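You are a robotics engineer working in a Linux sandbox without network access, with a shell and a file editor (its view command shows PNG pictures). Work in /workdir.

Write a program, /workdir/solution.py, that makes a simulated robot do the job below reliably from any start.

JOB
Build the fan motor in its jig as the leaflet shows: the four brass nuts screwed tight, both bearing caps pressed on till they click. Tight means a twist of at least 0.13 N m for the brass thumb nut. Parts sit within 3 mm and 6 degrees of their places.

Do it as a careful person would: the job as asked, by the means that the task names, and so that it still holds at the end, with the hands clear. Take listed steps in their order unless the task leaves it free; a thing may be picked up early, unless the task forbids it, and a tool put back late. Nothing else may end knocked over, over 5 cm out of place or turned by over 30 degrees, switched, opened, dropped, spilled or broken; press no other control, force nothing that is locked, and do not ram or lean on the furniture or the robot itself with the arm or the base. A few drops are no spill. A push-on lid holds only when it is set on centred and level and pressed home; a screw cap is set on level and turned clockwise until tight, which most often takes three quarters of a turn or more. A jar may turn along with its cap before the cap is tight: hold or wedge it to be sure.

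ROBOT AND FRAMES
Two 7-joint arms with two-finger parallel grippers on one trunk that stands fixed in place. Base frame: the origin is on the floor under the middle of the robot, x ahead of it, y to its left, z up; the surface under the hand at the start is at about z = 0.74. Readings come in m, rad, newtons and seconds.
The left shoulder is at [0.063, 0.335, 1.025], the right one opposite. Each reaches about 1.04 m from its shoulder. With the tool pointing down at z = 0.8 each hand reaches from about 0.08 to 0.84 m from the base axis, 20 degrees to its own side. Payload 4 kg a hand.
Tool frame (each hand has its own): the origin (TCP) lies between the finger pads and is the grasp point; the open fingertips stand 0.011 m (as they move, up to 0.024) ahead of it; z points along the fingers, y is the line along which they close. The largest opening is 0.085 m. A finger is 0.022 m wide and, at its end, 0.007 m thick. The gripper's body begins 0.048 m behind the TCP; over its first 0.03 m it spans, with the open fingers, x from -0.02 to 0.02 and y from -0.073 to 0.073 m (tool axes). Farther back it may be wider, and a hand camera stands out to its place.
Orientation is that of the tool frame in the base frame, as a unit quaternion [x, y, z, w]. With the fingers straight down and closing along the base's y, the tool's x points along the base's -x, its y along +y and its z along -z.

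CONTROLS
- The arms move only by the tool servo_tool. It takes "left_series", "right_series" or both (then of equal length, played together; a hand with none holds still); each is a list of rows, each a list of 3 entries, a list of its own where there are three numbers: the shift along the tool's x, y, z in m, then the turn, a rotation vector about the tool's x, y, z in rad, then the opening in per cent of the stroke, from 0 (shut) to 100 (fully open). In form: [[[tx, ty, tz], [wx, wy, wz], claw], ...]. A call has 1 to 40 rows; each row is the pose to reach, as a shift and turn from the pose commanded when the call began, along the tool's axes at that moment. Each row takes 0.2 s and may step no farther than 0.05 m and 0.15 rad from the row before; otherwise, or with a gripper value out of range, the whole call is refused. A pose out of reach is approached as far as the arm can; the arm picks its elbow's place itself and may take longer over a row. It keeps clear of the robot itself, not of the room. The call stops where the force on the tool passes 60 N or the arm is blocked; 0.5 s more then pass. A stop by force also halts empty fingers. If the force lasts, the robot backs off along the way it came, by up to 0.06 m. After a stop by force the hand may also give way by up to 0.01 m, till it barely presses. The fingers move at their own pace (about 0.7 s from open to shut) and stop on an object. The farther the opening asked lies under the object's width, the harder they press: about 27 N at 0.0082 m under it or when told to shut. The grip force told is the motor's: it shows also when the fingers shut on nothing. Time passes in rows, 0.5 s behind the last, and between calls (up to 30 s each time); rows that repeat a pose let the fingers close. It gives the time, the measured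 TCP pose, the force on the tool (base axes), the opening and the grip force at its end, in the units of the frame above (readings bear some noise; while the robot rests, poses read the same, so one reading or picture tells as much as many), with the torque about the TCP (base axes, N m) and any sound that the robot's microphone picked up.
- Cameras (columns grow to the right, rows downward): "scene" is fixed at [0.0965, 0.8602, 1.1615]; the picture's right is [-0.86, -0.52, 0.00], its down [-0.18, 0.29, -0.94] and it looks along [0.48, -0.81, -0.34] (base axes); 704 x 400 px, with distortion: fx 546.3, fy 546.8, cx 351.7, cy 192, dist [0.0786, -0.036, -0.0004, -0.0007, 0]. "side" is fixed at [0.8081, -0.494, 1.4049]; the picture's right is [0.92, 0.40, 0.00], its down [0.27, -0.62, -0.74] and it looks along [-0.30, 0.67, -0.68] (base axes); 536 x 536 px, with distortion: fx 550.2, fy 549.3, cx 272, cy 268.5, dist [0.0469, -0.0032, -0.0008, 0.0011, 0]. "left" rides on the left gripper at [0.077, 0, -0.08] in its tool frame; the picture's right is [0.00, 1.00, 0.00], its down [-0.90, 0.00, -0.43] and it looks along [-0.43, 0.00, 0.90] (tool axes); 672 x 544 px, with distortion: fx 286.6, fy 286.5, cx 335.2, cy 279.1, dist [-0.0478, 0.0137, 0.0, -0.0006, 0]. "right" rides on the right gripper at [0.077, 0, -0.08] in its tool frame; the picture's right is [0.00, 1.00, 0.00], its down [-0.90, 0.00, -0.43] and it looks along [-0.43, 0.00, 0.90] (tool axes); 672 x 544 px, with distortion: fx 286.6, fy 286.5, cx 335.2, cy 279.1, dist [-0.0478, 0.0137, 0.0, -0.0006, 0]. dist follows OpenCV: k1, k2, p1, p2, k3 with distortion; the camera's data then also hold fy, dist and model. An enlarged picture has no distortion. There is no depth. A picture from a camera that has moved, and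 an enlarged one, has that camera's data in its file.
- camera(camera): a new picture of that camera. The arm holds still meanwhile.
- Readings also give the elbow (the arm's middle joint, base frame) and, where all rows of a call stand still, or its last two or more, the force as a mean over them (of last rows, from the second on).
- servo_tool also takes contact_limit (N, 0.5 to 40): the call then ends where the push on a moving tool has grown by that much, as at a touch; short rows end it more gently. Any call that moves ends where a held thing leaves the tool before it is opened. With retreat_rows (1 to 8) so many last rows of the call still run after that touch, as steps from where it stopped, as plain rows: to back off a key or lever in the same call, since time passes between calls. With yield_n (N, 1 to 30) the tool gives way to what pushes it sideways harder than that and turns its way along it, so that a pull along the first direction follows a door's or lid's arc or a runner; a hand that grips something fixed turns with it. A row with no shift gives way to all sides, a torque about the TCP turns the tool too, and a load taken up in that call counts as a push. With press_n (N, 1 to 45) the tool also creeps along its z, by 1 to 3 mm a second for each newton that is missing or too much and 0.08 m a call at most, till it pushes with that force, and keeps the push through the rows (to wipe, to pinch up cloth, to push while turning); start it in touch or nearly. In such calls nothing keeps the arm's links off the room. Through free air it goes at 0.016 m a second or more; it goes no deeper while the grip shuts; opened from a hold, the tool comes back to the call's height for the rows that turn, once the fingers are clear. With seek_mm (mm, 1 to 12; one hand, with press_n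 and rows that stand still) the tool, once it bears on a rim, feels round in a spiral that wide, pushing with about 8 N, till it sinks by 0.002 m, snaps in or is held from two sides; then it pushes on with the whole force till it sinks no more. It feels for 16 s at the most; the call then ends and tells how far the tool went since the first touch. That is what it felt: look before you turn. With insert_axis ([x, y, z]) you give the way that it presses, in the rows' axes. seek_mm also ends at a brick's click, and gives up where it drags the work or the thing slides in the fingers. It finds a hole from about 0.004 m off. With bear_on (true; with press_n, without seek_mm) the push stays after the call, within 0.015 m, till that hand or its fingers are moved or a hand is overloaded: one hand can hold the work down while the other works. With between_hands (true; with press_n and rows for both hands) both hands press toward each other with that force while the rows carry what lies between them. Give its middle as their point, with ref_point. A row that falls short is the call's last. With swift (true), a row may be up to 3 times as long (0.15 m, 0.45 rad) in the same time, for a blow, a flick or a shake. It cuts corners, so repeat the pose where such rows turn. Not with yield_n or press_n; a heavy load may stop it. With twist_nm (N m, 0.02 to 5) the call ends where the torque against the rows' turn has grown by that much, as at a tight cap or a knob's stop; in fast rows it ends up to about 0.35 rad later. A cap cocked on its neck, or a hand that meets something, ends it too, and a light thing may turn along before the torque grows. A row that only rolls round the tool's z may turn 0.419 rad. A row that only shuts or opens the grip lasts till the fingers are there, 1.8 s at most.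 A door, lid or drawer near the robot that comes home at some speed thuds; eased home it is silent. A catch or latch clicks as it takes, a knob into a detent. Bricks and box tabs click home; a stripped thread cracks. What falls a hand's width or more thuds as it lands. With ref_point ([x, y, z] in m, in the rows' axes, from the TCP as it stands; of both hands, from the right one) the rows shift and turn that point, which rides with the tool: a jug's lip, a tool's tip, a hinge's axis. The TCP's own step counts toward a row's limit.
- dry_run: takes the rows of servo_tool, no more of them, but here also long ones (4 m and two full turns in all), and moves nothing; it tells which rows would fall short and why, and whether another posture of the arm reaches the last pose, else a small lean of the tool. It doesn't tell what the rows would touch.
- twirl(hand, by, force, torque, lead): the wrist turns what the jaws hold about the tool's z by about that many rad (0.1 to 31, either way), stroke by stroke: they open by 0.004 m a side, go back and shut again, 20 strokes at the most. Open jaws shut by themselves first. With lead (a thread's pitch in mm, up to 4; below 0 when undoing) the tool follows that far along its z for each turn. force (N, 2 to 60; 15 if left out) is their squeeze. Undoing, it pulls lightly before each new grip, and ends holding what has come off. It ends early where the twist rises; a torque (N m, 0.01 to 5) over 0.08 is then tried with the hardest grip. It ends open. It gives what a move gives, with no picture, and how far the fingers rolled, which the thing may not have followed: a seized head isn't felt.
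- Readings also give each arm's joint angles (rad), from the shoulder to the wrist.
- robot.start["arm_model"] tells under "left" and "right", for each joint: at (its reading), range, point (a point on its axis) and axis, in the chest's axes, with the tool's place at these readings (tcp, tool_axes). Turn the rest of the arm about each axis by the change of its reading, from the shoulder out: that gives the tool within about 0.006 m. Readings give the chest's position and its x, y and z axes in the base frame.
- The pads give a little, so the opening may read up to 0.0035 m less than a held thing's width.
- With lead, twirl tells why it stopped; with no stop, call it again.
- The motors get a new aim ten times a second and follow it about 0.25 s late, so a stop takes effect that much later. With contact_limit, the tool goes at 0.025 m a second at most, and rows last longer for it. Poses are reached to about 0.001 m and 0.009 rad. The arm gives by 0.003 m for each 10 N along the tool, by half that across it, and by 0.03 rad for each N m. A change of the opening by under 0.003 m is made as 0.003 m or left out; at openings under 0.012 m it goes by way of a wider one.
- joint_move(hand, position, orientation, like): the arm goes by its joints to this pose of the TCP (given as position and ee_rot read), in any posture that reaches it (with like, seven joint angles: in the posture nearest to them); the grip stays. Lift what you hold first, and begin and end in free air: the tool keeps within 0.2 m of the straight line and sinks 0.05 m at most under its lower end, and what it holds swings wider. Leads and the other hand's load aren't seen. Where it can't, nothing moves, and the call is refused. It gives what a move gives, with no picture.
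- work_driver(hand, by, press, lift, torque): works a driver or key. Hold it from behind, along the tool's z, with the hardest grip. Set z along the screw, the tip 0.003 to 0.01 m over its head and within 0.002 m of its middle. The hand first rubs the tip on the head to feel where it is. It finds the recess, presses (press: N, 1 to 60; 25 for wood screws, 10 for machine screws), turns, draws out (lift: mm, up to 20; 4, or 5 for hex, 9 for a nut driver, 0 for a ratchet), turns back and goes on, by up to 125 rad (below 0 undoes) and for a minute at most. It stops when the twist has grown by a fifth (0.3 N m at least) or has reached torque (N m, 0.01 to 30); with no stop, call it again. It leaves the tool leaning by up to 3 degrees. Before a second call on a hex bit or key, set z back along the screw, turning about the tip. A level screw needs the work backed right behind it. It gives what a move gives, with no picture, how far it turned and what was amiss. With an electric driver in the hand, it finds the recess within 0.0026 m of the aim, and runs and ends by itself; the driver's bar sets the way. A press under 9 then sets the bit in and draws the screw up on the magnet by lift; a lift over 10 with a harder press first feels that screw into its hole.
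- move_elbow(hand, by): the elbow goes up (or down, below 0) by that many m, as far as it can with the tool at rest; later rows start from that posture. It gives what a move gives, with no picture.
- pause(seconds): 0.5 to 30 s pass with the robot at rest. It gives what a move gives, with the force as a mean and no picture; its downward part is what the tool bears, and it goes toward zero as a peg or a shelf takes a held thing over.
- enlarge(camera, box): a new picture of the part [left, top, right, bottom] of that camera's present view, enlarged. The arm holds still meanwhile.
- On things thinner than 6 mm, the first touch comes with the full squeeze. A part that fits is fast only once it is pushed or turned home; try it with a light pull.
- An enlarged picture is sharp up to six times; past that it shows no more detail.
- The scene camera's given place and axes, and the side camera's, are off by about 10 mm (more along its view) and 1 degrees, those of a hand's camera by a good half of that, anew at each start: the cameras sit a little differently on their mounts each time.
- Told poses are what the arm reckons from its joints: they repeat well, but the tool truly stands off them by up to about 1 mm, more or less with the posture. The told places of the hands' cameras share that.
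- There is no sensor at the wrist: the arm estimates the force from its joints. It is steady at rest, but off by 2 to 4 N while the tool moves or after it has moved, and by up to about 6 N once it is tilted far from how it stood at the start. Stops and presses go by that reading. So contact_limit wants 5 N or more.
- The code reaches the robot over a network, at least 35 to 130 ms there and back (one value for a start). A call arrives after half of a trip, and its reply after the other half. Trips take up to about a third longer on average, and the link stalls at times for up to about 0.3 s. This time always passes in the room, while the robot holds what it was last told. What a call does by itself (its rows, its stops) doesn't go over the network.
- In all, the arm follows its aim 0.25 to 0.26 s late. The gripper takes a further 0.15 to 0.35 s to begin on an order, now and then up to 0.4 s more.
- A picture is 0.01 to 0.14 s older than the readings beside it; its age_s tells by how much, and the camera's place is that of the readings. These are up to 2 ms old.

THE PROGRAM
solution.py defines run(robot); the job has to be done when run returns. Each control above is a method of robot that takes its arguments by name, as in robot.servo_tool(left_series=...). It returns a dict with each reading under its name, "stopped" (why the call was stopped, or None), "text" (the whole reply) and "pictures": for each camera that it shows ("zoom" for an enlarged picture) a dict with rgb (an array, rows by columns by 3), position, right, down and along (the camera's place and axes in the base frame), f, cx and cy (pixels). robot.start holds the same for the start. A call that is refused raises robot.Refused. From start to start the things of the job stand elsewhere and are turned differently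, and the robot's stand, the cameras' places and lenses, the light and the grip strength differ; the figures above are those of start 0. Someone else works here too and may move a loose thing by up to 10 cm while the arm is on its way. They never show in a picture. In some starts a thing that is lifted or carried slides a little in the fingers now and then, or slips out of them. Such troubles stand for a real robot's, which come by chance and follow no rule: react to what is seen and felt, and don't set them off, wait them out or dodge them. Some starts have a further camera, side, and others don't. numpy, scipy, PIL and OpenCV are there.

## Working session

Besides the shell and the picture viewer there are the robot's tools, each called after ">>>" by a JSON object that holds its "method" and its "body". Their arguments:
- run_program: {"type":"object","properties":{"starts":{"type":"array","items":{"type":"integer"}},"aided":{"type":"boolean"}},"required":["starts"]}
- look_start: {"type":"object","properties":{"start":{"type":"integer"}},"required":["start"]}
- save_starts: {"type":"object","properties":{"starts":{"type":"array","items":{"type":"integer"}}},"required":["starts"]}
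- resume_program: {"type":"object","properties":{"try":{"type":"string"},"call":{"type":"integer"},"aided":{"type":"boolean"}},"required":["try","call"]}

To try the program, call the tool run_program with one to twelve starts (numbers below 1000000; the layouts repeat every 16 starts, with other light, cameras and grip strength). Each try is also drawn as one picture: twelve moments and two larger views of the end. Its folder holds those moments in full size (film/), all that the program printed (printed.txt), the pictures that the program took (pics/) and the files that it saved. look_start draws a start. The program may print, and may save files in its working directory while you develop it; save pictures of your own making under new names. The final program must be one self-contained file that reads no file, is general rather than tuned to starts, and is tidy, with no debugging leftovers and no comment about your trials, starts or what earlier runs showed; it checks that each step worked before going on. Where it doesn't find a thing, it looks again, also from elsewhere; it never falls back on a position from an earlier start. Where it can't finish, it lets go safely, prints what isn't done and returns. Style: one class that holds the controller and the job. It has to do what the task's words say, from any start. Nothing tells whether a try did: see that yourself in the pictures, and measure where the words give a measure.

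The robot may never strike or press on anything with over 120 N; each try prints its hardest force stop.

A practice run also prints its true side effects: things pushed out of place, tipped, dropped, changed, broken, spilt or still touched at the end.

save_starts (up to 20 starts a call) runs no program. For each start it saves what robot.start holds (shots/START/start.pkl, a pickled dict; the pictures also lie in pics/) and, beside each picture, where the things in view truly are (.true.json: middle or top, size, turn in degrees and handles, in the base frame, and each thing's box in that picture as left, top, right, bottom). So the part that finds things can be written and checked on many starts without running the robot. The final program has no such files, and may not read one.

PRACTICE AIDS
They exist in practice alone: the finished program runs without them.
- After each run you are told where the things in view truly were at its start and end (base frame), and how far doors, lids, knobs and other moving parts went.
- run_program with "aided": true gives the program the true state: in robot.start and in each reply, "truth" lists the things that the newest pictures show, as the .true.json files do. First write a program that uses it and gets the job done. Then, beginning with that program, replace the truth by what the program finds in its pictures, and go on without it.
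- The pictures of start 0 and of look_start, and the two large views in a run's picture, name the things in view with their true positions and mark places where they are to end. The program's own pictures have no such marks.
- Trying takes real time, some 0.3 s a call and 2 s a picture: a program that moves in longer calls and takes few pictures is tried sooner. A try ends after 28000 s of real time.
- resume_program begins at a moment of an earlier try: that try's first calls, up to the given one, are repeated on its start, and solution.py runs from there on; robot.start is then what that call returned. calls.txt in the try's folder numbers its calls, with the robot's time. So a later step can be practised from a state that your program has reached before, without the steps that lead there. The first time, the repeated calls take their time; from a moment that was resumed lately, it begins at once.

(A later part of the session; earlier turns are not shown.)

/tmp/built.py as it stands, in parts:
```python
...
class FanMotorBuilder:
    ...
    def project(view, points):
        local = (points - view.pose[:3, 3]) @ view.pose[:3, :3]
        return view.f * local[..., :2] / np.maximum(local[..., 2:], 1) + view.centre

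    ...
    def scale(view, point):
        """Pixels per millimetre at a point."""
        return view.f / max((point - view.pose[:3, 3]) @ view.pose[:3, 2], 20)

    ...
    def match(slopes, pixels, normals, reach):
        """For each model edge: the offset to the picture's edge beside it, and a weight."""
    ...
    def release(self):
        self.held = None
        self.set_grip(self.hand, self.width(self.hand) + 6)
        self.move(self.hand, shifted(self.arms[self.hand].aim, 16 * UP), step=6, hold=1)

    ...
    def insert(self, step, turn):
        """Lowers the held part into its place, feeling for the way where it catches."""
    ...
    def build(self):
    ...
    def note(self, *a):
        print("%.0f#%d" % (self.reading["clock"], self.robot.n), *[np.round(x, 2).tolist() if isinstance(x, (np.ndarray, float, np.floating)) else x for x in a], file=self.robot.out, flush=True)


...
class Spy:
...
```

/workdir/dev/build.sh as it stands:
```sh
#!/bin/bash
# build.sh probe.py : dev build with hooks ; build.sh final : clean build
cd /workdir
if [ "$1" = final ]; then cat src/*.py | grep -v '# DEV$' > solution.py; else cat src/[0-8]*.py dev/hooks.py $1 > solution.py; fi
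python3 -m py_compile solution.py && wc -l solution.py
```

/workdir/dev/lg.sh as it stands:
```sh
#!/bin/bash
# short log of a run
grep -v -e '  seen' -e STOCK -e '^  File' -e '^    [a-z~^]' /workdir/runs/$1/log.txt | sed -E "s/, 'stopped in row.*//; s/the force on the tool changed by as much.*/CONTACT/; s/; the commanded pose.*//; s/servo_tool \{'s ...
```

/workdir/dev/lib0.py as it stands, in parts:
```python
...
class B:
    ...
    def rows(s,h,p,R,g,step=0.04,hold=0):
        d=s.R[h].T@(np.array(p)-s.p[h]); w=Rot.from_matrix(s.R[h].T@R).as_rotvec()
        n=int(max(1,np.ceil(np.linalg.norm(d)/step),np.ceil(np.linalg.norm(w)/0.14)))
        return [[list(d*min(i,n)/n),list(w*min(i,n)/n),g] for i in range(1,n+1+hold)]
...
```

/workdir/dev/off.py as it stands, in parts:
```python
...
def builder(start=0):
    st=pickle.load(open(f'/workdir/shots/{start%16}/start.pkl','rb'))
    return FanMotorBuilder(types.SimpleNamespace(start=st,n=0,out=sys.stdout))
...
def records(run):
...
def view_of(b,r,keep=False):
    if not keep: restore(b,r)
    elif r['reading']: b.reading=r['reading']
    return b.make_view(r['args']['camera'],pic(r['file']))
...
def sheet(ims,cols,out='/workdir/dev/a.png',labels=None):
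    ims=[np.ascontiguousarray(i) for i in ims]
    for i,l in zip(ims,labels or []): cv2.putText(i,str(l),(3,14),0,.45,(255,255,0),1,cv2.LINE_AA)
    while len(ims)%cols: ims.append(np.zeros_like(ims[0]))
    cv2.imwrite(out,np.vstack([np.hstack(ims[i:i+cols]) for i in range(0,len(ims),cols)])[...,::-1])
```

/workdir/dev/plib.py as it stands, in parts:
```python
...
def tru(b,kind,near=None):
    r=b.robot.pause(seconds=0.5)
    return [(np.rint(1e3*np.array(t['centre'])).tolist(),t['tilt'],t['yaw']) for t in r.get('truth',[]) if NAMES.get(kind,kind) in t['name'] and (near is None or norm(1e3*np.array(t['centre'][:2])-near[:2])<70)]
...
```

```bash
cd /workdir; cat dev/plib.py > dev/p9.py; cat >> dev/p9.py <<'E'
ATTEMPTS=4
class Dropper:
    """Practice only: lets go of some parts on the way, to exercise the recovery."""
    def __init__(s,robot):
        s.r=robot; s.start=robot.start; s.Refused=robot.Refused; s.b=None
        s.rng=np.random.default_rng(int(abs(robot.start['left_position'][0])*1e4)); s.todo=set(s.rng.choice(17,7,replace=False).tolist())
    def __getattr__(s,name): return getattr(s.r,name)
    def servo_tool(s,**k):
        b=s.b; st=[x.name for x in traceback.extract_stack()]; key=b.hand+'_series'
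        if b.held and b.done in s.todo and 'line_up' in st and len(k[key])>4:
            s.todo.remove(b.done); n=len(k[key]); i=int(s.rng.integers(0,n-3)); rows=k[key][:i+4]
            for row in rows[i:]: row[2]=min(100,(b.held.width+8)/.85)
            r=dict(s.r.servo_tool(**{key:rows})); r['stopped']='the held thing left the tool'; r[b.hand+'_grasp_force']=0
            b.note('DROP',b.held.kind,i,n); return r
        return s.r.servo_tool(**k)
class B(FanMotorBuilder):
    def screw_nut(self,step): self.release()
    def is_home(self,step,pose): return super().is_home(step,pose) or (step.kind=='nut' and pose is not None)
    def spot_fallen(self,views,kind,near):
        self.note('TRUE',kind,[((np.array(p)-self.jig[:3,3]).round().tolist(),t) for p,t,y in tru(self,kind)],'near',(near-self.jig[:3,3])[:2].round())
        return super().spot_fallen(views,kind,near)
    def persist(self,*a):
        if self.reading['clock']>1700: raise RuntimeError('enough')
        return super().persist(*a)
    def comb_bench(self,kind):
        self.combs=getattr(self,'combs',0)+1
        if self.combs>1: raise KeyError('second comb')
        super().comb_bench(kind)
def run(robot):
    d=Dropper(robot); robot=Spy(d); b=d.b=robot.b=B(robot); b.note('TODO',sorted(d.todo))
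    import builtins,io,contextlib
    try:
        with contextlib.redirect_stdout(io.StringIO()): b.build()
    except Exception: b.note("CRASH",traceback.format_exc())
    b.note("END",b.done)
E
dev/build.sh dev/p9.py
```

```text
1782 solution.py
```

>>> {"method": "run_program", "body": {"starts": [300,301,302,303,304,305,306,307,308,309,310,311], "aided": true}}

```text
start 300: the program ran to its end; ended at 1077 s after 590 calls; force stops 0; side effects: none; picture: runs/031_start300/film.png
truly, at the start (base frame, m): studded end bell middle [0.548, 0.051, 0.78], turned -82.0 degrees; front end bell middle [0.565, -0.343, 0.756], turned 109.0 degrees; sleeve bearing middle [0.611, -0.209, 0.748], turned -164.0 degrees; felt oil ring middle [0.72, 0.1, 0.744], turned 169.0 degrees; sleeve bearing middle [0.689, -0.138, 0.748], turned -28.0 degrees; felt oil ring middle [0.421, 0.109, 0.744], turned 21.0 degrees; wound stator middle [0.551, 0.223, 0.758], turned -156.0 degrees; motor rotor middle [0.434, -0.059, 0.799], turned 2.0 degrees; nylon spacer middle [0.396, 0.017, 0.745], turned 50.0 degrees; thrust ring middle [0.49, 0.14, 0.744], turned 152.0 degrees; oil slinger middle [0.622, 0.045, 0.744], turned -41.0 degrees; blue bearing cap middle [0.49, -0.102, 0.745], turned -173.0 degrees; black bearing cap middle [0.433, -0.229, 0.745], turned 76.0 degrees; brass thumb nut middle [0.481, -0.155, 0.745], turned -94.0 degrees; brass thumb nut middle [0.383, -0.244, 0.745], turned 77.0 degrees; brass thumb nut middle [0.716, -0.204, 0.745], turned 103.0 degrees
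truly, at the end (base frame, m): studded end bell middle [0.58, -0.069, 0.796], turned 0.0 degrees; front end bell middle [0.535, -0.101, 0.807], turned 113.0 degrees; sleeve bearing middle [0.58, -0.069, 0.768], turned -176.0 degrees; felt oil ring middle [0.72, 0.1, 0.744], turned 169.0 degrees; sleeve bearing middle [0.689, -0.138, 0.748], turned -28.0 degrees; felt oil ring middle [0.58, -0.069, 0.773], turned -25.0 degrees; wound stator middle [0.58, -0.069, 0.794], turned 180.0 degrees; motor rotor middle [0.58, -0.069, 0.807], turned 13.0 degrees; nylon spacer middle [0.58, -0.069, 0.809], turned 51.0 degrees; thrust ring middle [0.58, -0.069, 0.817], turned 141.0 degrees; oil slinger middle [0.622, 0.045, 0.744], turned -41.0 degrees; blue bearing cap middle [0.58, -0.069, 0.774], turned 167.0 degrees; black bearing cap middle [0.433, -0.229, 0.745], turned 76.0 degrees; brass thumb nut middle [0.481, -0.155, 0.745], turned -94.0 degrees; brass thumb nut middle [0.383, -0.244, 0.745], turned 77.0 degrees; brass thumb nut middle [0.716, -0.204, 0.745], turned 103.0 degrees

start 301: the program ran to its end; ended at 903 s after 477 calls; force stops 0; side effects: none; picture: runs/031_start301/film.png
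truly, at the start (base frame, m): studded end bell middle [0.624, 0.049, 0.78], turned 158.0 degrees; front end bell middle [0.718, -0.335, 0.756], turned 81.0 degrees; sleeve bearing middle [0.655, -0.176, 0.748], turned -150.0 degrees; felt oil ring middle [0.485, -0.082, 0.744], turned 23.0 degrees; sleeve bearing middle [0.382, -0.362, 0.748], turned 161.0 degrees; felt oil ring middle [0.496, -0.414, 0.744], turned -71.0 degrees; wound stator middle [0.484, 0.084, 0.758], turned 66.0 degrees; motor rotor middle [0.491, -0.154, 0.799], turned 75.0 degrees; nylon spacer middle [0.577, 0.148, 0.745], turned -166.0 degrees; thrust ring middle [0.702, -0.175, 0.744], turned -52.0 degrees; oil slinger middle [0.643, 0.143, 0.744], turned -75.0 degrees; blue bearing cap middle [0.389, 0.068, 0.745], turned -149.0 degrees; black bearing cap middle [0.41, -0.316, 0.745], turned -116.0 degrees; brass thumb nut middle [0.424, -0.129, 0.745], turned 73.0 degrees; brass thumb nut middle [0.655, -0.434, 0.745], turned -5.0 degrees; brass thumb nut middle [0.38, -0.166, 0.745], turned -7.0 degrees
truly, at the end (base frame, m): studded end bell middle [0.56, -0.119, 0.81], turned 88.0 degrees; front end bell middle [0.718, -0.335, 0.756], turned 81.0 degrees; sleeve bearing middle [0.655, -0.176, 0.748], turned -150.0 degrees; felt oil ring middle [0.485, -0.082, 0.744], turned 23.0 degrees; sleeve bearing middle [0.573, -0.12, 0.786], turned 179.0 degrees; felt oil ring middle [0.571, -0.119, 0.79], turned -59.0 degrees; wound stator middle [0.524, -0.089, 0.791], turned 1.0 degrees; motor rotor middle [0.491, -0.154, 0.799], turned 75.0 degrees; nylon spacer middle [0.577, 0.148, 0.745], turned -166.0 degrees; thrust ring middle [0.702, -0.175, 0.744], turned -52.0 degrees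; oil slinger middle [0.643, 0.143, 0.744], turned -75.0 degrees; blue bearing cap middle [0.571, -0.119, 0.791], turned 162.0 degrees; black bearing cap middle [0.41, -0.316, 0.745], turned -116.0 degrees; brass thumb nut middle [0.424, -0.129, 0.745], turned 73.0 degrees; brass thumb nut middle [0.655, -0.434, 0.745], turned -5.0 degrees; brass thumb nut middle [0.38, -0.166, 0.745], turned -7.0 degrees

start 302: the program ran to its end; ended at 1349 s after 652 calls; force stops 0; side effects: none; picture: runs/031_start302/film.png
truly, at the start (base frame, m): studded end bell middle [0.751, 0.109, 0.78], turned -56.0 degrees; front end bell middle [0.736, -0.2, 0.756], turned 168.0 degrees; sleeve bearing middle [0.656, 0.298, 0.748], turned -126.0 degrees; felt oil ring middle [0.577, -0.041, 0.744], turned -4.0 degrees; sleeve bearing middle [0.662, -0.294, 0.748], turned 52.0 degrees; felt oil ring middle [0.732, -0.298, 0.744], turned 0.0 degrees; wound stator middle [0.61, 0.131, 0.758], turned 116.0 degrees; motor rotor middle [0.79, -0.293, 0.799], turned 164.0 degrees; nylon spacer middle [0.582, 0.014, 0.745], turned -140.0 degrees; thrust ring middle [0.77, 0.284, 0.744], turned 132.0 degrees; oil slinger middle [0.665, 0.227, 0.744], turned -61.0 degrees; blue bearing cap middle [0.525, 0.135, 0.745], turned 83.0 degrees; black bearing cap middle [0.542, -0.242, 0.745], turned 163.0 degrees; brass thumb nut middle [0.604, -0.111, 0.745], turned 80.0 degrees; brass thumb nut middle [0.623, -0.254, 0.745], turned -93.0 degrees; brass thumb nut middle [0.802, -0.067, 0.745], turned 140.0 degrees
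truly, at the end (base frame, m): studded end bell middle [0.681, -0.019, 0.796], turned 0.0 degrees; front end bell middle [0.681, -0.019, 0.818], turned -180.0 degrees; sleeve bearing middle [0.656, 0.298, 0.748], turned -126.0 degrees; felt oil ring middle [0.681, -0.019, 0.773], turned -40.0 degrees; sleeve bearing middle [0.681, -0.019, 0.768], turned 60.0 degrees; felt oil ring middle [0.732, -0.298, 0.744], turned 0.0 degrees; wound stator middle [0.681, -0.019, 0.794], turned 0.0 degrees; motor rotor middle [0.681, -0.019, 0.807], turned -169.0 degrees; nylon spacer middle [0.681, -0.019, 0.809], turned -162.0 degrees; thrust ring middle [0.681, -0.019, 0.817], turned 99.0 degrees; oil slinger middle [0.665, 0.227, 0.744], turned -61.0 degrees; blue bearing cap middle [0.681, -0.019, 0.774], turned 115.0 degrees; black bearing cap middle [0.542, -0.242, 0.745], turned 163.0 degrees; brass thumb nut middle [0.604, -0.111, 0.745], turned 80.0 degrees; brass thumb nut middle [0.71, 0.01, 0.836], turned -115.0 degrees; brass thumb nut middle [0.802, -0.067, 0.745], turned 140.0 degrees

start 303: the program ran to its end; ended at 1574 s after 722 calls; force stops 0; side effects: none; picture: runs/031_start303/film.png
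truly, at the start (base frame, m): studded end bell middle [0.625, 0.102, 0.78], turned 179.0 degrees; front end bell middle [0.616, -0.179, 0.756], turned 18.0 degrees; sleeve bearing middle [0.308, -0.168, 0.748], turned 31.0 degrees; felt oil ring middle [0.372, 0.056, 0.744], turned -70.0 degrees; sleeve bearing middle [0.557, 0.021, 0.748], turned -53.0 degrees; felt oil ring middle [0.468, -0.151, 0.744], turned 117.0 degrees; wound stator middle [0.499, 0.113, 0.758], turned -17.0 degrees; motor rotor middle [0.366, -0.076, 0.799], turned 176.0 degrees; nylon spacer middle [0.479, 0.186, 0.745], turned 30.0 degrees; thrust ring middle [0.425, 0.194, 0.744], turned -54.0 degrees; oil slinger middle [0.49, 0.257, 0.744], turned -46.0 degrees; blue bearing cap middle [0.407, 0.112, 0.745], turned 12.0 degrees; black bearing cap middle [0.364, -0.171, 0.745], turned -125.0 degrees; brass thumb nut middle [0.42, -0.205, 0.745], turned 40.0 degrees; brass thumb nut middle [0.386, -0.256, 0.745], turned -50.0 degrees; brass thumb nut middle [0.458, -0.091, 0.745], turned -76.0 degrees
truly, at the end (base frame, m): studded end bell middle [0.53, -0.07, 0.796], turned -180.0 degrees; front end bell middle [0.414, -0.065, 0.756], turned 75.0 degrees; sleeve bearing middle [0.385, -0.147, 0.751], turned 142.0 degrees; felt oil ring middle [0.53, -0.07, 0.773], turned -120.0 degrees; sleeve bearing middle [0.531, -0.07, 0.768], turned -121.0 degrees; felt oil ring middle [0.468, -0.151, 0.744], turned 117.0 degrees; wound stator middle [0.531, -0.07, 0.794], turned -90.0 degrees; motor rotor middle [0.531, -0.071, 0.807], turned -172.0 degrees; nylon spacer middle [0.53, -0.07, 0.809], turned 7.0 degrees; thrust ring middle [0.531, -0.071, 0.817], turned -76.0 degrees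; oil slinger middle [0.49, 0.257, 0.744], turned -46.0 degrees; blue bearing cap middle [0.53, -0.07, 0.774], turned -61.0 degrees; black bearing cap middle [0.364, -0.171, 0.745], turned -125.0 degrees; brass thumb nut middle [0.42, -0.205, 0.745], turned 40.0 degrees; brass thumb nut middle [0.386, -0.256, 0.745], turned -50.0 degrees; brass thumb nut middle [0.459, -0.091, 0.745], turned -76.0 degrees

start 304: the program ran to its end; ended at 1652 s after 825 calls; force stops 0; side effects: mo nut1 on the floor; picture: runs/031_start304/film.png
truly, at the start (base frame, m): studded end bell middle [0.603, 0.317, 0.78], turned 72.0 degrees; front end bell middle [0.664, -0.09, 0.756], turned 160.0 degrees; sleeve bearing middle [0.47, 0.419, 0.748], turned 164.0 degrees; felt oil ring middle [0.441, 0.346, 0.744], turned -23.0 degrees; sleeve bearing middle [0.408, 0.113, 0.748], turned 24.0 degrees; felt oil ring middle [0.451, 0.044, 0.744], turned 92.0 degrees; wound stator middle [0.573, 0.195, 0.758], turned -82.0 degrees; motor rotor middle [0.506, -0.168, 0.799], turned -69.0 degrees; nylon spacer middle [0.653, 0.015, 0.745], turned -45.0 degrees; thrust ring middle [0.502, 0.132, 0.744], turned 68.0 degrees; oil slinger middle [0.451, 0.225, 0.744], turned 56.0 degrees; blue bearing cap middle [0.655, 0.153, 0.745], turned 19.0 degrees; black bearing cap middle [0.38, 0.214, 0.745], turned -22.0 degrees; brass thumb nut middle [0.495, 0.083, 0.745], turned 37.0 degrees; brass thumb nut middle [0.637, -0.197, 0.745], turned -43.0 degrees; brass thumb nut middle [0.384, -0.124, 0.745], turned 160.0 degrees
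truly, at the end (base frame, m): studded end bell middle [0.581, 0.081, 0.796], turned 90.0 degrees; front end bell middle [0.581, 0.081, 0.818], turned 180.0 degrees; sleeve bearing middle [0.47, 0.419, 0.748], turned 164.0 degrees; felt oil ring middle [0.441, 0.346, 0.744], turned -23.0 degrees; sleeve bearing middle [0.581, 0.081, 0.768], turned 30.0 degrees; felt oil ring middle [0.581, 0.081, 0.773], turned 134.0 degrees; wound stator middle [0.581, 0.081, 0.794], turned 0.0 degrees; motor rotor middle [0.581, 0.081, 0.807], turned -46.0 degrees; nylon spacer middle [0.581, 0.081, 0.809], turned -20.0 degrees; thrust ring middle [0.582, 0.081, 0.817], turned 117.0 degrees; oil slinger middle [0.451, 0.225, 0.744], turned 56.0 degrees; blue bearing cap middle [0.581, 0.081, 0.774], turned -81.0 degrees; black bearing cap middle [0.38, 0.214, 0.745], turned -22.0 degrees; brass thumb nut middle [0.495, 0.083, 0.745], turned 37.0 degrees; brass thumb nut middle [1.033, 0.115, 0.009], turned -166.0 degrees; brass thumb nut middle [0.61, 0.11, 0.836], turned 106.0 degrees

start 305: the program ran to its end; ended at 1772 s after 894 calls; force stops 0; side effects: none; picture: runs/031_start305/film.png
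truly, at the start (base frame, m): studded end bell middle [0.689, 0.164, 0.78], turned 63.0 degrees; front end bell middle [0.704, -0.175, 0.756], turned -9.0 degrees; sleeve bearing middle [0.709, 0.077, 0.748], turned 92.0 degrees; felt oil ring middle [0.522, 0.239, 0.744], turned 47.0 degrees; sleeve bearing middle [0.495, -0.124, 0.748], turned 60.0 degrees; felt oil ring middle [0.468, -0.194, 0.744], turned -84.0 degrees; wound stator middle [0.471, 0.113, 0.758], turned 142.0 degrees; motor rotor middle [0.438, -0.012, 0.799], turned -117.0 degrees; nylon spacer middle [0.509, 0.018, 0.745], turned 87.0 degrees; thrust ring middle [0.667, 0.329, 0.744], turned -34.0 degrees; oil slinger middle [0.538, 0.283, 0.744], turned 173.0 degrees; blue bearing cap middle [0.602, 0.265, 0.745], turned -108.0 degrees; black bearing cap middle [0.757, 0.068, 0.745], turned 70.0 degrees; brass thumb nut middle [0.545, -0.097, 0.745], turned -140.0 degrees; brass thumb nut middle [0.734, -0.083, 0.745], turned 0.0 degrees; brass thumb nut middle [0.522, -0.321, 0.745], turned 171.0 degrees
truly, at the end (base frame, m): studded end bell middle [0.631, -0.02, 0.796], turned 90.0 degrees; front end bell middle [0.631, -0.02, 0.818], turned 180.0 degrees; sleeve bearing middle [0.631, -0.02, 0.768], turned 94.0 degrees; felt oil ring middle [0.631, -0.021, 0.839], turned 25.0 degrees; sleeve bearing middle [0.631, -0.021, 0.834], turned 156.0 degrees; felt oil ring middle [0.631, -0.02, 0.773], turned -105.0 degrees; wound stator middle [0.631, -0.021, 0.794], turned 180.0 degrees; motor rotor middle [0.631, -0.021, 0.807], turned -106.0 degrees; nylon spacer middle [0.631, -0.021, 0.809], turned 75.0 degrees; thrust ring middle [0.631, -0.021, 0.817], turned -60.0 degrees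; oil slinger middle [0.538, 0.283, 0.744], turned 173.0 degrees; blue bearing cap middle [0.631, -0.02, 0.774], turned -100.0 degrees; black bearing cap middle [0.631, -0.02, 0.84], turned 25.0 degrees; brass thumb nut middle [0.602, -0.049, 0.836], turned -147.0 degrees; brass thumb nut middle [0.66, -0.049, 0.836], turned -60.0 degrees; brass thumb nut middle [0.66, 0.009, 0.836], turned -157.0 degrees

start 306: the program ran to its end; ended at 724 s after 350 calls; force stops 0; side effects: none; picture: runs/031_start306/film.png
truly, at the start (base frame, m): studded end bell middle [0.723, 0.16, 0.78], turned 132.0 degrees; front end bell middle [0.71, -0.133, 0.756], turned 172.0 degrees; sleeve bearing middle [0.466, -0.097, 0.748], turned 96.0 degrees; felt oil ring middle [0.562, 0.105, 0.744], turned -94.0 degrees; sleeve bearing middle [0.488, 0.181, 0.748], turned -83.0 degrees; felt oil ring middle [0.617, -0.296, 0.744], turned 60.0 degrees; wound stator middle [0.455, 0.247, 0.758], turned -3.0 degrees; motor rotor middle [0.483, 0.125, 0.799], turned 16.0 degrees; nylon spacer middle [0.546, -0.034, 0.745], turned -73.0 degrees; thrust ring middle [0.623, 0.078, 0.744], turned 176.0 degrees; oil slinger middle [0.541, 0.198, 0.744], turned -2.0 degrees; blue bearing cap middle [0.586, 0.191, 0.745], turned -104.0 degrees; black bearing cap middle [0.519, 0.015, 0.745], turned 87.0 degrees; brass thumb nut middle [0.487, -0.177, 0.745], turned 109.0 degrees; brass thumb nut middle [0.592, -0.109, 0.745], turned 170.0 degrees; brass thumb nut middle [0.763, -0.014, 0.745], turned -8.0 degrees
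truly, at the end (base frame, m): studded end bell middle [0.63, -0.02, 0.796], turned -180.0 degrees; front end bell middle [0.71, -0.133, 0.756], turned 172.0 degrees; sleeve bearing middle [0.631, -0.02, 0.768], turned 60.0 degrees; felt oil ring middle [0.562, 0.105, 0.744], turned -94.0 degrees; sleeve bearing middle [0.488, 0.181, 0.748], turned -83.0 degrees; felt oil ring middle [0.63, -0.02, 0.773], turned 61.0 degrees; wound stator middle [0.631, -0.02, 0.794], turned 0.0 degrees; motor rotor middle [0.553, 0.056, 0.764], turned 39.0 degrees; nylon spacer middle [0.546, -0.034, 0.745], turned -73.0 degrees; thrust ring middle [0.623, 0.078, 0.744], turned 176.0 degrees; oil slinger middle [0.541, 0.198, 0.744], turned -2.0 degrees; blue bearing cap middle [0.63, -0.02, 0.774], turned -92.0 degrees; black bearing cap middle [0.519, 0.015, 0.745], turned 87.0 degrees; brass thumb nut middle [0.487, -0.177, 0.745], turned 109.0 degrees; brass thumb nut middle [0.592, -0.109, 0.745], turned 170.0 degrees; brass thumb nut middle [0.763, -0.014, 0.745], turned -8.0 degrees

start 307: the program ran to its end; ended at 846 s after 383 calls; force stops 0; side effects: none; picture: runs/031_start307/film.png
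truly, at the start (base frame, m): studded end bell middle [0.734, 0.184, 0.78], turned 13.0 degrees; front end bell middle [0.715, -0.23, 0.756], turned 21.0 degrees; sleeve bearing middle [0.696, 0.281, 0.748], turned -141.0 degrees; felt oil ring middle [0.781, -0.001, 0.744], turned -108.0 degrees; sleeve bearing middle [0.631, 0.306, 0.748], turned 40.0 degrees; felt oil ring middle [0.488, -0.213, 0.744], turned -29.0 degrees; wound stator middle [0.605, 0.192, 0.758], turned 125.0 degrees; motor rotor middle [0.618, -0.267, 0.799], turned 161.0 degrees; nylon spacer middle [0.662, -0.054, 0.745], turned -107.0 degrees; thrust ring middle [0.457, 0.037, 0.744], turned 83.0 degrees; oil slinger middle [0.739, 0.389, 0.744], turned 154.0 degrees; blue bearing cap middle [0.591, 0.087, 0.745], turned 102.0 degrees; black bearing cap middle [0.568, -0.071, 0.745], turned 110.0 degrees; brass thumb nut middle [0.857, -0.221, 0.745], turned 31.0 degrees; brass thumb nut middle [0.556, -0.128, 0.745], turned -54.0 degrees; brass thumb nut middle [0.776, -0.06, 0.745], turned -87.0 degrees
truly, at the end (base frame, m): studded end bell middle [0.626, 0.093, 0.799], turned -39.0 degrees; front end bell middle [0.715, -0.23, 0.756], turned 21.0 degrees; sleeve bearing middle [0.696, 0.281, 0.748], turned -141.0 degrees; felt oil ring middle [0.781, -0.001, 0.744], turned -108.0 degrees; sleeve bearing middle [0.631, 0.306, 0.748], turned 40.0 degrees; felt oil ring middle [0.488, -0.213, 0.744], turned -29.0 degrees; wound stator middle [0.605, 0.192, 0.758], turned 125.0 degrees; motor rotor middle [0.618, -0.267, 0.799], turned 161.0 degrees; nylon spacer middle [0.662, -0.054, 0.745], turned -107.0 degrees; thrust ring middle [0.457, 0.037, 0.744], turned 83.0 degrees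; oil slinger middle [0.739, 0.389, 0.744], turned 154.0 degrees; blue bearing cap middle [0.591, 0.087, 0.745], turned 102.0 degrees; black bearing cap middle [0.568, -0.071, 0.745], turned 110.0 degrees; brass thumb nut middle [0.857, -0.221, 0.745], turned 31.0 degrees; brass thumb nut middle [0.556, -0.128, 0.745], turned -54.0 degrees; brass thumb nut middle [0.776, -0.06, 0.745], turned -87.0 degrees

start 308: the program ran to its end; ended at 407 s after 194 calls; force stops 0; side effects: none; picture: runs/031_start308/film.png
truly, at the start (base frame, m): studded end bell middle [0.699, 0.011, 0.78], turned 15.0 degrees; front end bell middle [0.64, -0.396, 0.756], turned 11.0 degrees; sleeve bearing middle [0.535, -0.13, 0.748], turned 113.0 degrees; felt oil ring middle [0.53, 0.005, 0.744], turned 51.0 degrees; sleeve bearing middle [0.704, 0.126, 0.748], turned 143.0 degrees; felt oil ring middle [0.666, -0.203, 0.744], turned 38.0 degrees; wound stator middle [0.481, 0.104, 0.758], turned -94.0 degrees; motor rotor middle [0.6, -0.16, 0.799], turned -93.0 degrees; nylon spacer middle [0.485, -0.103, 0.745], turned 144.0 degrees; thrust ring middle [0.619, 0.015, 0.744], turned -134.0 degrees; oil slinger middle [0.601, -0.059, 0.744], turned -75.0 degrees; blue bearing cap middle [0.719, 0.192, 0.745], turned 79.0 degrees; black bearing cap middle [0.733, -0.215, 0.745], turned 29.0 degrees; brass thumb nut middle [0.721, -0.416, 0.745], turned -122.0 degrees; brass thumb nut middle [0.756, -0.144, 0.745], turned 0.0 degrees; brass thumb nut middle [0.772, -0.075, 0.745], turned -110.0 degrees
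truly, at the end (base frame, m): studded end bell middle [0.681, -0.12, 0.796], turned 0.0 degrees; front end bell middle [0.64, -0.396, 0.756], turned 11.0 degrees; sleeve bearing middle [0.681, -0.12, 0.768], turned 102.0 degrees; felt oil ring middle [0.585, -0.048, 0.748], turned 35.0 degrees; sleeve bearing middle [0.704, 0.126, 0.748], turned 143.0 degrees; felt oil ring middle [0.666, -0.203, 0.744], turned 38.0 degrees; wound stator middle [0.481, 0.104, 0.758], turned -94.0 degrees; motor rotor middle [0.6, -0.16, 0.799], turned -93.0 degrees; nylon spacer middle [0.485, -0.103, 0.745], turned 144.0 degrees; thrust ring middle [0.619, 0.015, 0.744], turned -134.0 degrees; oil slinger middle [0.601, -0.059, 0.744], turned -75.0 degrees; blue bearing cap middle [0.719, 0.192, 0.745], turned 79.0 degrees; black bearing cap middle [0.733, -0.215, 0.745], turned 29.0 degrees; brass thumb nut middle [0.721, -0.416, 0.745], turned -122.0 degrees; brass thumb nut middle [0.756, -0.144, 0.745], turned 0.0 degrees; brass thumb nut middle [0.772, -0.075, 0.745], turned -110.0 degrees

start 309: the program ran to its end; ended at 1165 s after 616 calls; force stops 0; side effects: none; picture: runs/031_start309/film.png
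truly, at the start (base frame, m): studded end bell middle [0.772, 0.169, 0.78], turned -26.0 degrees; front end bell middle [0.725, -0.155, 0.756], turned 165.0 degrees; sleeve bearing middle [0.612, 0.064, 0.748], turned 126.0 degrees; felt oil ring middle [0.547, -0.018, 0.744], turned -60.0 degrees; sleeve bearing middle [0.776, -0.049, 0.748], turned -27.0 degrees; felt oil ring middle [0.526, 0.076, 0.744], turned 114.0 degrees; wound stator middle [0.593, 0.21, 0.758], turned -77.0 degrees; motor rotor middle [0.623, -0.276, 0.799], turned -96.0 degrees; nylon spacer middle [0.436, 0.092, 0.745], turned -104.0 degrees; thrust ring middle [0.685, 0.282, 0.744], turned -118.0 degrees; oil slinger middle [0.519, 0.175, 0.744], turned -93.0 degrees; blue bearing cap middle [0.734, 0.326, 0.745], turned 140.0 degrees; black bearing cap middle [0.763, -0.315, 0.745], turned -163.0 degrees; brass thumb nut middle [0.546, -0.302, 0.745], turned -164.0 degrees; brass thumb nut middle [0.446, -0.053, 0.745], turned 21.0 degrees; brass thumb nut middle [0.519, -0.245, 0.745], turned 55.0 degrees
truly, at the end (base frame, m): studded end bell middle [0.63, -0.02, 0.796], turned -1.0 degrees; front end bell middle [0.653, -0.135, 0.766], turned 10.0 degrees; sleeve bearing middle [0.631, -0.02, 0.768], turned 73.0 degrees; felt oil ring middle [0.547, -0.018, 0.744], turned -60.0 degrees; sleeve bearing middle [0.776, -0.049, 0.748], turned -27.0 degrees; felt oil ring middle [0.63, -0.02, 0.773], turned 73.0 degrees; wound stator middle [0.631, -0.02, 0.794], turned -91.0 degrees; motor rotor middle [0.631, -0.02, 0.807], turned -63.0 degrees; nylon spacer middle [0.631, -0.02, 0.809], turned -139.0 degrees; thrust ring middle [0.631, -0.02, 0.817], turned -144.0 degrees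; oil slinger middle [0.519, 0.175, 0.744], turned -93.0 degrees; blue bearing cap middle [0.63, -0.02, 0.774], turned -76.0 degrees; black bearing cap middle [0.763, -0.315, 0.745], turned -163.0 degrees; brass thumb nut middle [0.546, -0.302, 0.745], turned -164.0 degrees; brass thumb nut middle [0.446, -0.053, 0.745], turned 21.0 degrees; brass thumb nut middle [0.519, -0.245, 0.745], turned 55.0 degrees

start 310: the program ran to its end; ended at 453 s after 221 calls; force stops 0; side effects: none; picture: runs/031_start310/film.png
truly, at the start (base frame, m): studded end bell middle [0.561, 0.169, 0.78], turned 11.0 degrees; front end bell middle [0.777, -0.053, 0.756], turned 50.0 degrees; sleeve bearing middle [0.589, -0.049, 0.748], turned -10.0 degrees; felt oil ring middle [0.706, 0.121, 0.744], turned 132.0 degrees; sleeve bearing middle [0.653, 0.152, 0.748], turned 83.0 degrees; felt oil ring middle [0.512, 0.051, 0.744], turned -83.0 degrees; wound stator middle [0.804, 0.313, 0.758], turned -90.0 degrees; motor rotor middle [0.582, 0.017, 0.799], turned -169.0 degrees; nylon spacer middle [0.515, 0.273, 0.745], turned 60.0 degrees; thrust ring middle [0.628, 0.269, 0.744], turned -17.0 degrees; oil slinger middle [0.719, 0.338, 0.744], turned 0.0 degrees; blue bearing cap middle [0.497, -0.181, 0.745], turned 19.0 degrees; black bearing cap middle [0.832, -0.207, 0.745], turned -100.0 degrees; brass thumb nut middle [0.532, -0.127, 0.745], turned -54.0 degrees; brass thumb nut middle [0.521, -0.025, 0.745], turned -6.0 degrees; brass thumb nut middle [0.701, -0.202, 0.745], turned -93.0 degrees
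truly, at the end (base frame, m): studded end bell middle [0.591, 0.133, 0.787], turned 13.0 degrees; front end bell middle [0.777, -0.053, 0.756], turned 50.0 degrees; sleeve bearing middle [0.589, -0.049, 0.748], turned -10.0 degrees; felt oil ring middle [0.706, 0.121, 0.744], turned 132.0 degrees; sleeve bearing middle [0.653, 0.152, 0.748], turned 83.0 degrees; felt oil ring middle [0.512, 0.051, 0.744], turned -83.0 degrees; wound stator middle [0.804, 0.313, 0.758], turned -90.0 degrees; motor rotor middle [0.582, 0.017, 0.799], turned -169.0 degrees; nylon spacer middle [0.515, 0.273, 0.745], turned 60.0 degrees; thrust ring middle [0.628, 0.269, 0.744], turned -17.0 degrees; oil slinger middle [0.719, 0.338, 0.744], turned 0.0 degrees; blue bearing cap middle [0.497, -0.181, 0.745], turned 19.0 degrees; black bearing cap middle [0.832, -0.207, 0.745], turned -100.0 degrees; brass thumb nut middle [0.532, -0.127, 0.745], turned -54.0 degrees; brass thumb nut middle [0.521, -0.025, 0.745], turned -6.0 degrees; brass thumb nut middle [0.701, -0.202, 0.745], turned -93.0 degrees

start 311: the program ran to its end; ended at 440 s after 214 calls; force stops 0; side effects: none; picture: runs/031_start311/film.png
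truly, at the start (base frame, m): studded end bell middle [0.744, 0.1, 0.78], turned -103.0 degrees; front end bell middle [0.749, -0.363, 0.756], turned -156.0 degrees; sleeve bearing middle [0.76, -0.02, 0.748], turned 105.0 degrees; felt oil ring middle [0.674, -0.028, 0.744], turned -132.0 degrees; sleeve bearing middle [0.584, -0.151, 0.748], turned -28.0 degrees; felt oil ring middle [0.924, -0.354, 0.744], turned 160.0 degrees; wound stator middle [0.533, 0.025, 0.758], turned -159.0 degrees; motor rotor middle [0.509, -0.371, 0.799], turned -141.0 degrees; nylon spacer middle [0.817, 0.198, 0.745], turned -57.0 degrees; thrust ring middle [0.615, 0.059, 0.744], turned 26.0 degrees; oil slinger middle [0.674, 0.032, 0.744], turned 91.0 degrees; blue bearing cap middle [0.509, 0.191, 0.745], turned 65.0 degrees; black bearing cap middle [0.544, -0.224, 0.745], turned 93.0 degrees; brass thumb nut middle [0.608, -0.191, 0.745], turned 46.0 degrees; brass thumb nut middle [0.583, -0.104, 0.745], turned 143.0 degrees; brass thumb nut middle [0.715, -0.203, 0.745], turned 178.0 degrees
truly, at the end (base frame, m): studded end bell middle [0.68, -0.12, 0.796], turned -90.0 degrees; front end bell middle [0.749, -0.363, 0.756], turned -156.0 degrees; sleeve bearing middle [0.76, -0.02, 0.748], turned 105.0 degrees; felt oil ring middle [0.68, -0.12, 0.773], turned 149.0 degrees; sleeve bearing middle [0.68, -0.12, 0.768], turned -31.0 degrees; felt oil ring middle [0.924, -0.354, 0.744], turned 160.0 degrees; wound stator middle [0.533, 0.025, 0.758], turned -159.0 degrees; motor rotor middle [0.509, -0.371, 0.799], turned -141.0 degrees; nylon spacer middle [0.817, 0.198, 0.745], turned -57.0 degrees; thrust ring middle [0.623, 0.06, 0.744], turned 25.0 degrees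; oil slinger middle [0.674, 0.032, 0.744], turned 91.0 degrees; blue bearing cap middle [0.598, 0.062, 0.748], turned 175.0 degrees; black bearing cap middle [0.544, -0.224, 0.745], turned 93.0 degrees; brass thumb nut middle [0.608, -0.191, 0.745], turned 46.0 degrees; brass thumb nut middle [0.583, -0.104, 0.745], turned 143.0 degrees; brass thumb nut middle [0.715, -0.203, 0.745], turned 178.0 degrees
```

```bash
cd /workdir; cat > dev/drops.py <<'E'
import sys,re
for run in sys.argv[1:]:
    L=open(run+'/log.txt').read().splitlines(); ev=[]
    for i,l in enumerate(L):
        m=re.match(r'(\d+)#(\d+) (DROP|TRUE|TROUBLE|FOUND|END|CRASH|PICK)(.*)',l)
        if m: ev.append((int(m[1]),int(m[2]),m[3],m[4].strip()))
    print('==',run[5:],[e[3] for e in ev if e[2]=='END'])
    for i,e in enumerate(ev):
        if e[2]=='TROUBLE' and 'slipped' in e[3]:
            kind=e[3][4:].split(' slipped')[0]; tag=ev[i-1][3][len(kind):] if ev[i-1][2]=='DROP' else ' real'
            rest=[]
            for f in ev[i+1:]:
                if f[2]=='DROP' or f[2]=='PICK' and not f[3].startswith(kind): break
                rest.append(f)
            t=[f for f in rest if f[2]=='TRUE'][:1]; tt=''
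            if t:
                a,b=t[0][3][len(kind):].split('near'); a,b=eval(a),eval(b); a.sort(key=lambda x:(x[0][0]-b[0])**2+(x[0][1]-b[1])**2-1e5*(x[1]>0)); tt=([[*map(int,x[0]),x[1]] for x in a[:1]],[*map(int,b)])
            print(' #%d'%e[1],kind+tag,*tt,'@%d'%t[0][1] if t else '','FAIL' if rest and rest[-1][2]=='END' else 'ok',[f[3].replace(kind,'').replace('the ','')[:26] for f in rest if f[2]=='TROUBLE'])
E
python3 dev/drops.py runs/031_*
```

```text
== 031_start300 ['8']
 #89 felt ring 0 13 [[-152, 173, 4, 0]] [-128, 141] @116 ok []
 #146 blue cap 0 8 [[-90, -28, 5, 0]] [-73, -25] @173 ok []
 #270 front bell 11 15 [[-45, -31, 67, 74]] [-27, -136] @297 FAIL ['no  stands ready']
== 031_start301 ['4']
 #51 studded bell 2 13 [[16, 116, 40, 0]] [20, 118] @78 ok []
 #159 stator 8 13 [[-56, 31, 51, 52]] [-67, 101] @186 FAIL ['no  stands ready']
== 031_start302 ['10']
 #120 blue cap 6 12 [[-56, 48, 22, 0]] [-86, 80] @147 ok []
 #177 stator 2 10 [[-61, 121, 19, 0]] [-58, 99] @204 ok []
 #284 front bell 6 12 [[45, -156, 16, 0]] [39, -146] @311 ok []
 #340 nut 7 13 [[-75, -91, 6, 0]] [-79, 25] @369 FAIL []
== 031_start303 ['8']
 #61 studded bell 2 11 [[66, 136, 40, 0]] [51, 115] @88 ok []
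 #151 bearing 2 13 [[-145, -77, 10, 140]] [-167, -73] @178 ok []
 #465 felt ring 6 12 [[-51, 51, 19, 0]] [-80, 70] @492 ok []
 #531 blue cap 3 12 [[-75, 103, 5, 0]] [-88, 122] @560 ok []
 #588 stator 5 13 [[-36, 102, 21, 5]] [-34, 108] @615 ok []
 #695 front bell 9 13 [[-116, 5, 15, 180]] [24, -55] @722 FAIL []
== 031_start304 ['11']
 #51 studded bell real [[-15, 113, 76, 0]] [0, 145] @78 ok []
 #144 blue cap 3 9 [[140, 198, 5, 0]] [31, 37] @171 ok []
 #198 stator 5 14 [[12, 214, 18, 180]] [-18, 72] @225 ok []
 #270 spacer 0 9 [[72, -64, 5, 0]] [57, -51] @297 ok []
 #325 thrust ring 2 9 [[-55, 42, 20, 180]] [-49, 33] @352 ok []
 #399 nut 11 17 [[-29, -10, 95, 90]] [-88, -90] @426 ok []
 #514 nut 9 14 [[-85, 3, 5, 0]] [11, -155] @541 FAIL []
== 031_start305 ['16']
 #63 studded bell real [[52, 171, 40, 0]] [39, 147] @90 ok []
 #177 stator 4 11 [[-105, 75, 20, 5]] [-105, 74] @204 ok []
 #271 thrust ring 10 17 [[0, 113, 4, 0]] [16, 186] @298 ok []
 #327 front bell 6 12 [[126, -130, 15, 0]] [19, -79] @354 ok []
 #403 nut 2 8 [[-129, -63, 4, 0]] [-62, -55] @430 ok []
 #476 nut 2 9 [[105, -49, 4, 180]] [67, -48] @503 ok [' did not take thread, so i']
 #639 bearing 4 11 [[-67, -74, 7, 90]] [-77, -55] @666 ok []
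 #738 black cap 4 11 [[79, 62, 5, 180]] [65, 52] @765 FAIL []
== 031_start306 ['5']
 #124 stator real [[-174, 266, 18, 0]] [-174, 266] @151 ok []
 #179 rotor 4 11 [[-77, 76, 24, 82]] [-88, 85] @208 FAIL [' is no longer where it was', ' is no longer where it was']
== 031_start307 ['0']
 #61 studded bell 5 10 [[-54, 63, 59, 15]] [8, 76] @88 FAIL ['no  stands ready']
== 031_start308 ['2']
 #96 felt ring 3 11 [[-95, 71, 7, 22]] [-99, 77] @123 FAIL [' is no longer where it was', ' is no longer where it was', ' is no longer where it was']
== 031_start309 ['8']
 #69 bearing 6 14 [[-9, 34, 54, 0]] [-14, 48] @96 ok []
 #144 blue cap real [[4, 114, 5, 180]] [50, 191] @173 ok [' slipped out of fingers']
 #240 blue cap real [[-134, -93, 5, 0]] [-120, -89] @269 ok []
 #336 spacer 2 13 [[-134, 77, 5, 0]] [-138, 79] @365 ok []
 #393 thrust ring 1 16 [[48, 277, 4, 0]] [43, 240] @420 ok []
 #447 front bell 3 12 [[24, -116, 26, 149]] [55, -93] @474 FAIL [' is no longer where it was']
== 031_start310 ['0']
 #51 studded bell 2 11 [[-89, 102, 47, 13]] [-95, 97] @78 FAIL [' is no longer where it was']
== 031_start311 ['3']
 #111 blue cap 5 17 [[-82, 182, 8, 166]] [-121, 211] @138 FAIL [' is no longer where it was', ' is no longer where it was', ' is no longer where it was']
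```

```bash
cd /workdir
cat > dev/t33.py <<'E'
import sys; sys.path.insert(0,'dev')
from off import *
b=builder(0); ims=[]; lab=[]
for s,n,p,sz in [(300,297,(-45,-31,67),150),(301,186,(-56,31,51),170),(303,722,(-116,5,15),130),(309,474,(24,-116,26),150),(307,88,(-54,63,59),170),(310,78,(-89,102,47),150),(304,225,(12,214,18),120),(306,208,(-77,76,24),170),(308,123,(-95,71,7),70),(311,138,(-82,182,8),70),(303,178,(-145,-77,10),70),(302,369,(-75,-91,6),80)]:
    R=records(f'runs/031_start{s}'); rs=[r for r in R[:n] if r['name']=='enlarge'][-6:]
    for r in (rs[0],rs[4]):
        v=view_of(b,r); q=b.jig[:3,3]+p; h=int(b.scale(v,q)*sz)
        ims.append(cv2.resize(cv2.getRectSubPix(v.rgb.astype('u1'),(h,h),tuple(map(float,b.project(v,q)))),(230,230),interpolation=cv2.INTER_AREA)); lab.append('%d %.1f'%(s,b.scale(v,q)))
sheet(ims,6,labels=lab)
E
python3 dev/t33.py; dev/lg.sh 031_start302 140 | awk '/DROP nut/{n++} n>=1' | uniq -w 32 | grep -v -e locate -e move_elbow| head -14; echo;  dev/lg.sh 031_start304 140 | awk '/DROP nut/{n++} n>=1' | uniq -w 32 | grep -v -e 'locate [fs]' -e move_elbow -e gauge -e 'fallen?' | head -24
```

```text
636#339 DROP nut 7 13
   >#340 servo_tool {'stopped': 'the held thing left the tool'}
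639#340 TROUBLE the nut slipped out of the fingers
680#369 TRUE nut [([-75.0, -91.0, 6.0], 0), ([-56.0, -234.0, 6.0], 0), ([123.0, -47.0, 6.0], 0)] near [-79.0, 25.0]
680#369   fallen? nut [-76.06, -90.52, 5.46] 0.0 0.94
680#369   fallen? nut [-24.23, 0.06, 91.03] 0.0 0.48
680#369 FOUND nut [602.98, -110.78, 739.97] [0.0, 0.0, 1.0]
776#434 TRUE nut [([-76.0, -92.0, 5.0], 0), ([-57.0, -235.0, 5.0], 0), ([122.0, -48.0, 5.0], 0)] near [-1.0, -1.0]
776#434   fallen? nut [-76.02, -91.61, 4.5] 0.0 0.94
776#434   fallen? nut [-76.1, -91.1, 4.52] 0.0 0.94
776#434 FOUND nut [603.56, -111.12, 739.97] [0.0, 0.0, 1.0]
820#447 TRUE nut [([-76.0, -92.0, 5.0], 0), ([-57.0, -235.0, 5.0], 0), ([122.0, -48.0, 5.0], 0)] near [-171.0, -1.0]
820#447   fallen? nut [-75.75, -90.78, 4.52] 0.0 0.96
820#447 FOUND nut [603.84, -110.27, 739.97] [0.0, 0.0, 1.0]

744#398 DROP nut 11 17
   >#399 servo_tool {'stopped': 'the held thing left the tool'}
748#399 TROUBLE the nut slipped out of the fingers
787#426 TRUE nut [([-85.0, 3.0, 5.0], 0), ([57.0, -277.0, 5.0], 0), ([-29.0, -10.0, 95.0], 90)] near [-88.0, -90.0]
787#426 FOUND nut [546.17, 68.82, 835.09] [0.96, 0.29, 0.0]
787#426 FOUND nut [494.9, 82.84, 740.22] [0.0, 0.0, 1.0]
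787#426 PICK nut left 0.4 16.16 [546.17, 68.82, 835.09] 1.57 0.17
814#429   locate nut [-0.01, 0.33, 0.03] 2.96 0.89
819#432   gripped nut 9.9 42.7
820#434 SET DOWN nut [438.15, 0.37, 750.2]
855#453 TRUE nut [([-85.0, 3.0, 5.0], 0), ([57.0, -277.0, 5.0], 0), ([-143.0, -85.0, 9.0], 90)] near [-140.0, -84.0]
855#453 FOUND nut [439.04, -10.06, 749.14] [-0.37, 0.93, 0.01]
855#453 FOUND nut [494.82, 82.87, 740.22] [0.0, 0.0, 1.0]
855#453 PICK nut right -0.6 2.24 [439.04, -10.06, 749.14] 1.56 15.93
873#455   locate nut [0.34, 0.45, -0.01] -0.91 0.97
877#458   gripped nut 17.2 42.2
878#460 SET DOWN nut [440.2, -5.8, 746.06]
911#481 TRUE nut [([-85.0, 3.0, 5.0], 0), ([57.0, -277.0, 5.0], 0), ([-140.0, -85.0, 5.0], 0)] near [-140.0, -84.0]
911#481 FOUND nut [494.85, 82.86, 740.22] [0.0, 0.0, 1.0]
911#481 FOUND nut [439.92, -5.74, 740.22] [0.0, 0.0, 1.0]
911#481 PICK nut right 0 0.0 [439.92, -5.74, 740.22] 0.0 20.88
931#485   locate nut [0.59, -0.02, 0.01] 0.0 0.94
935#488   gripped nut 17.2 43.0
936#490   locate nut [-0.85, -0.94, -7.23] -0.01 0.91
```

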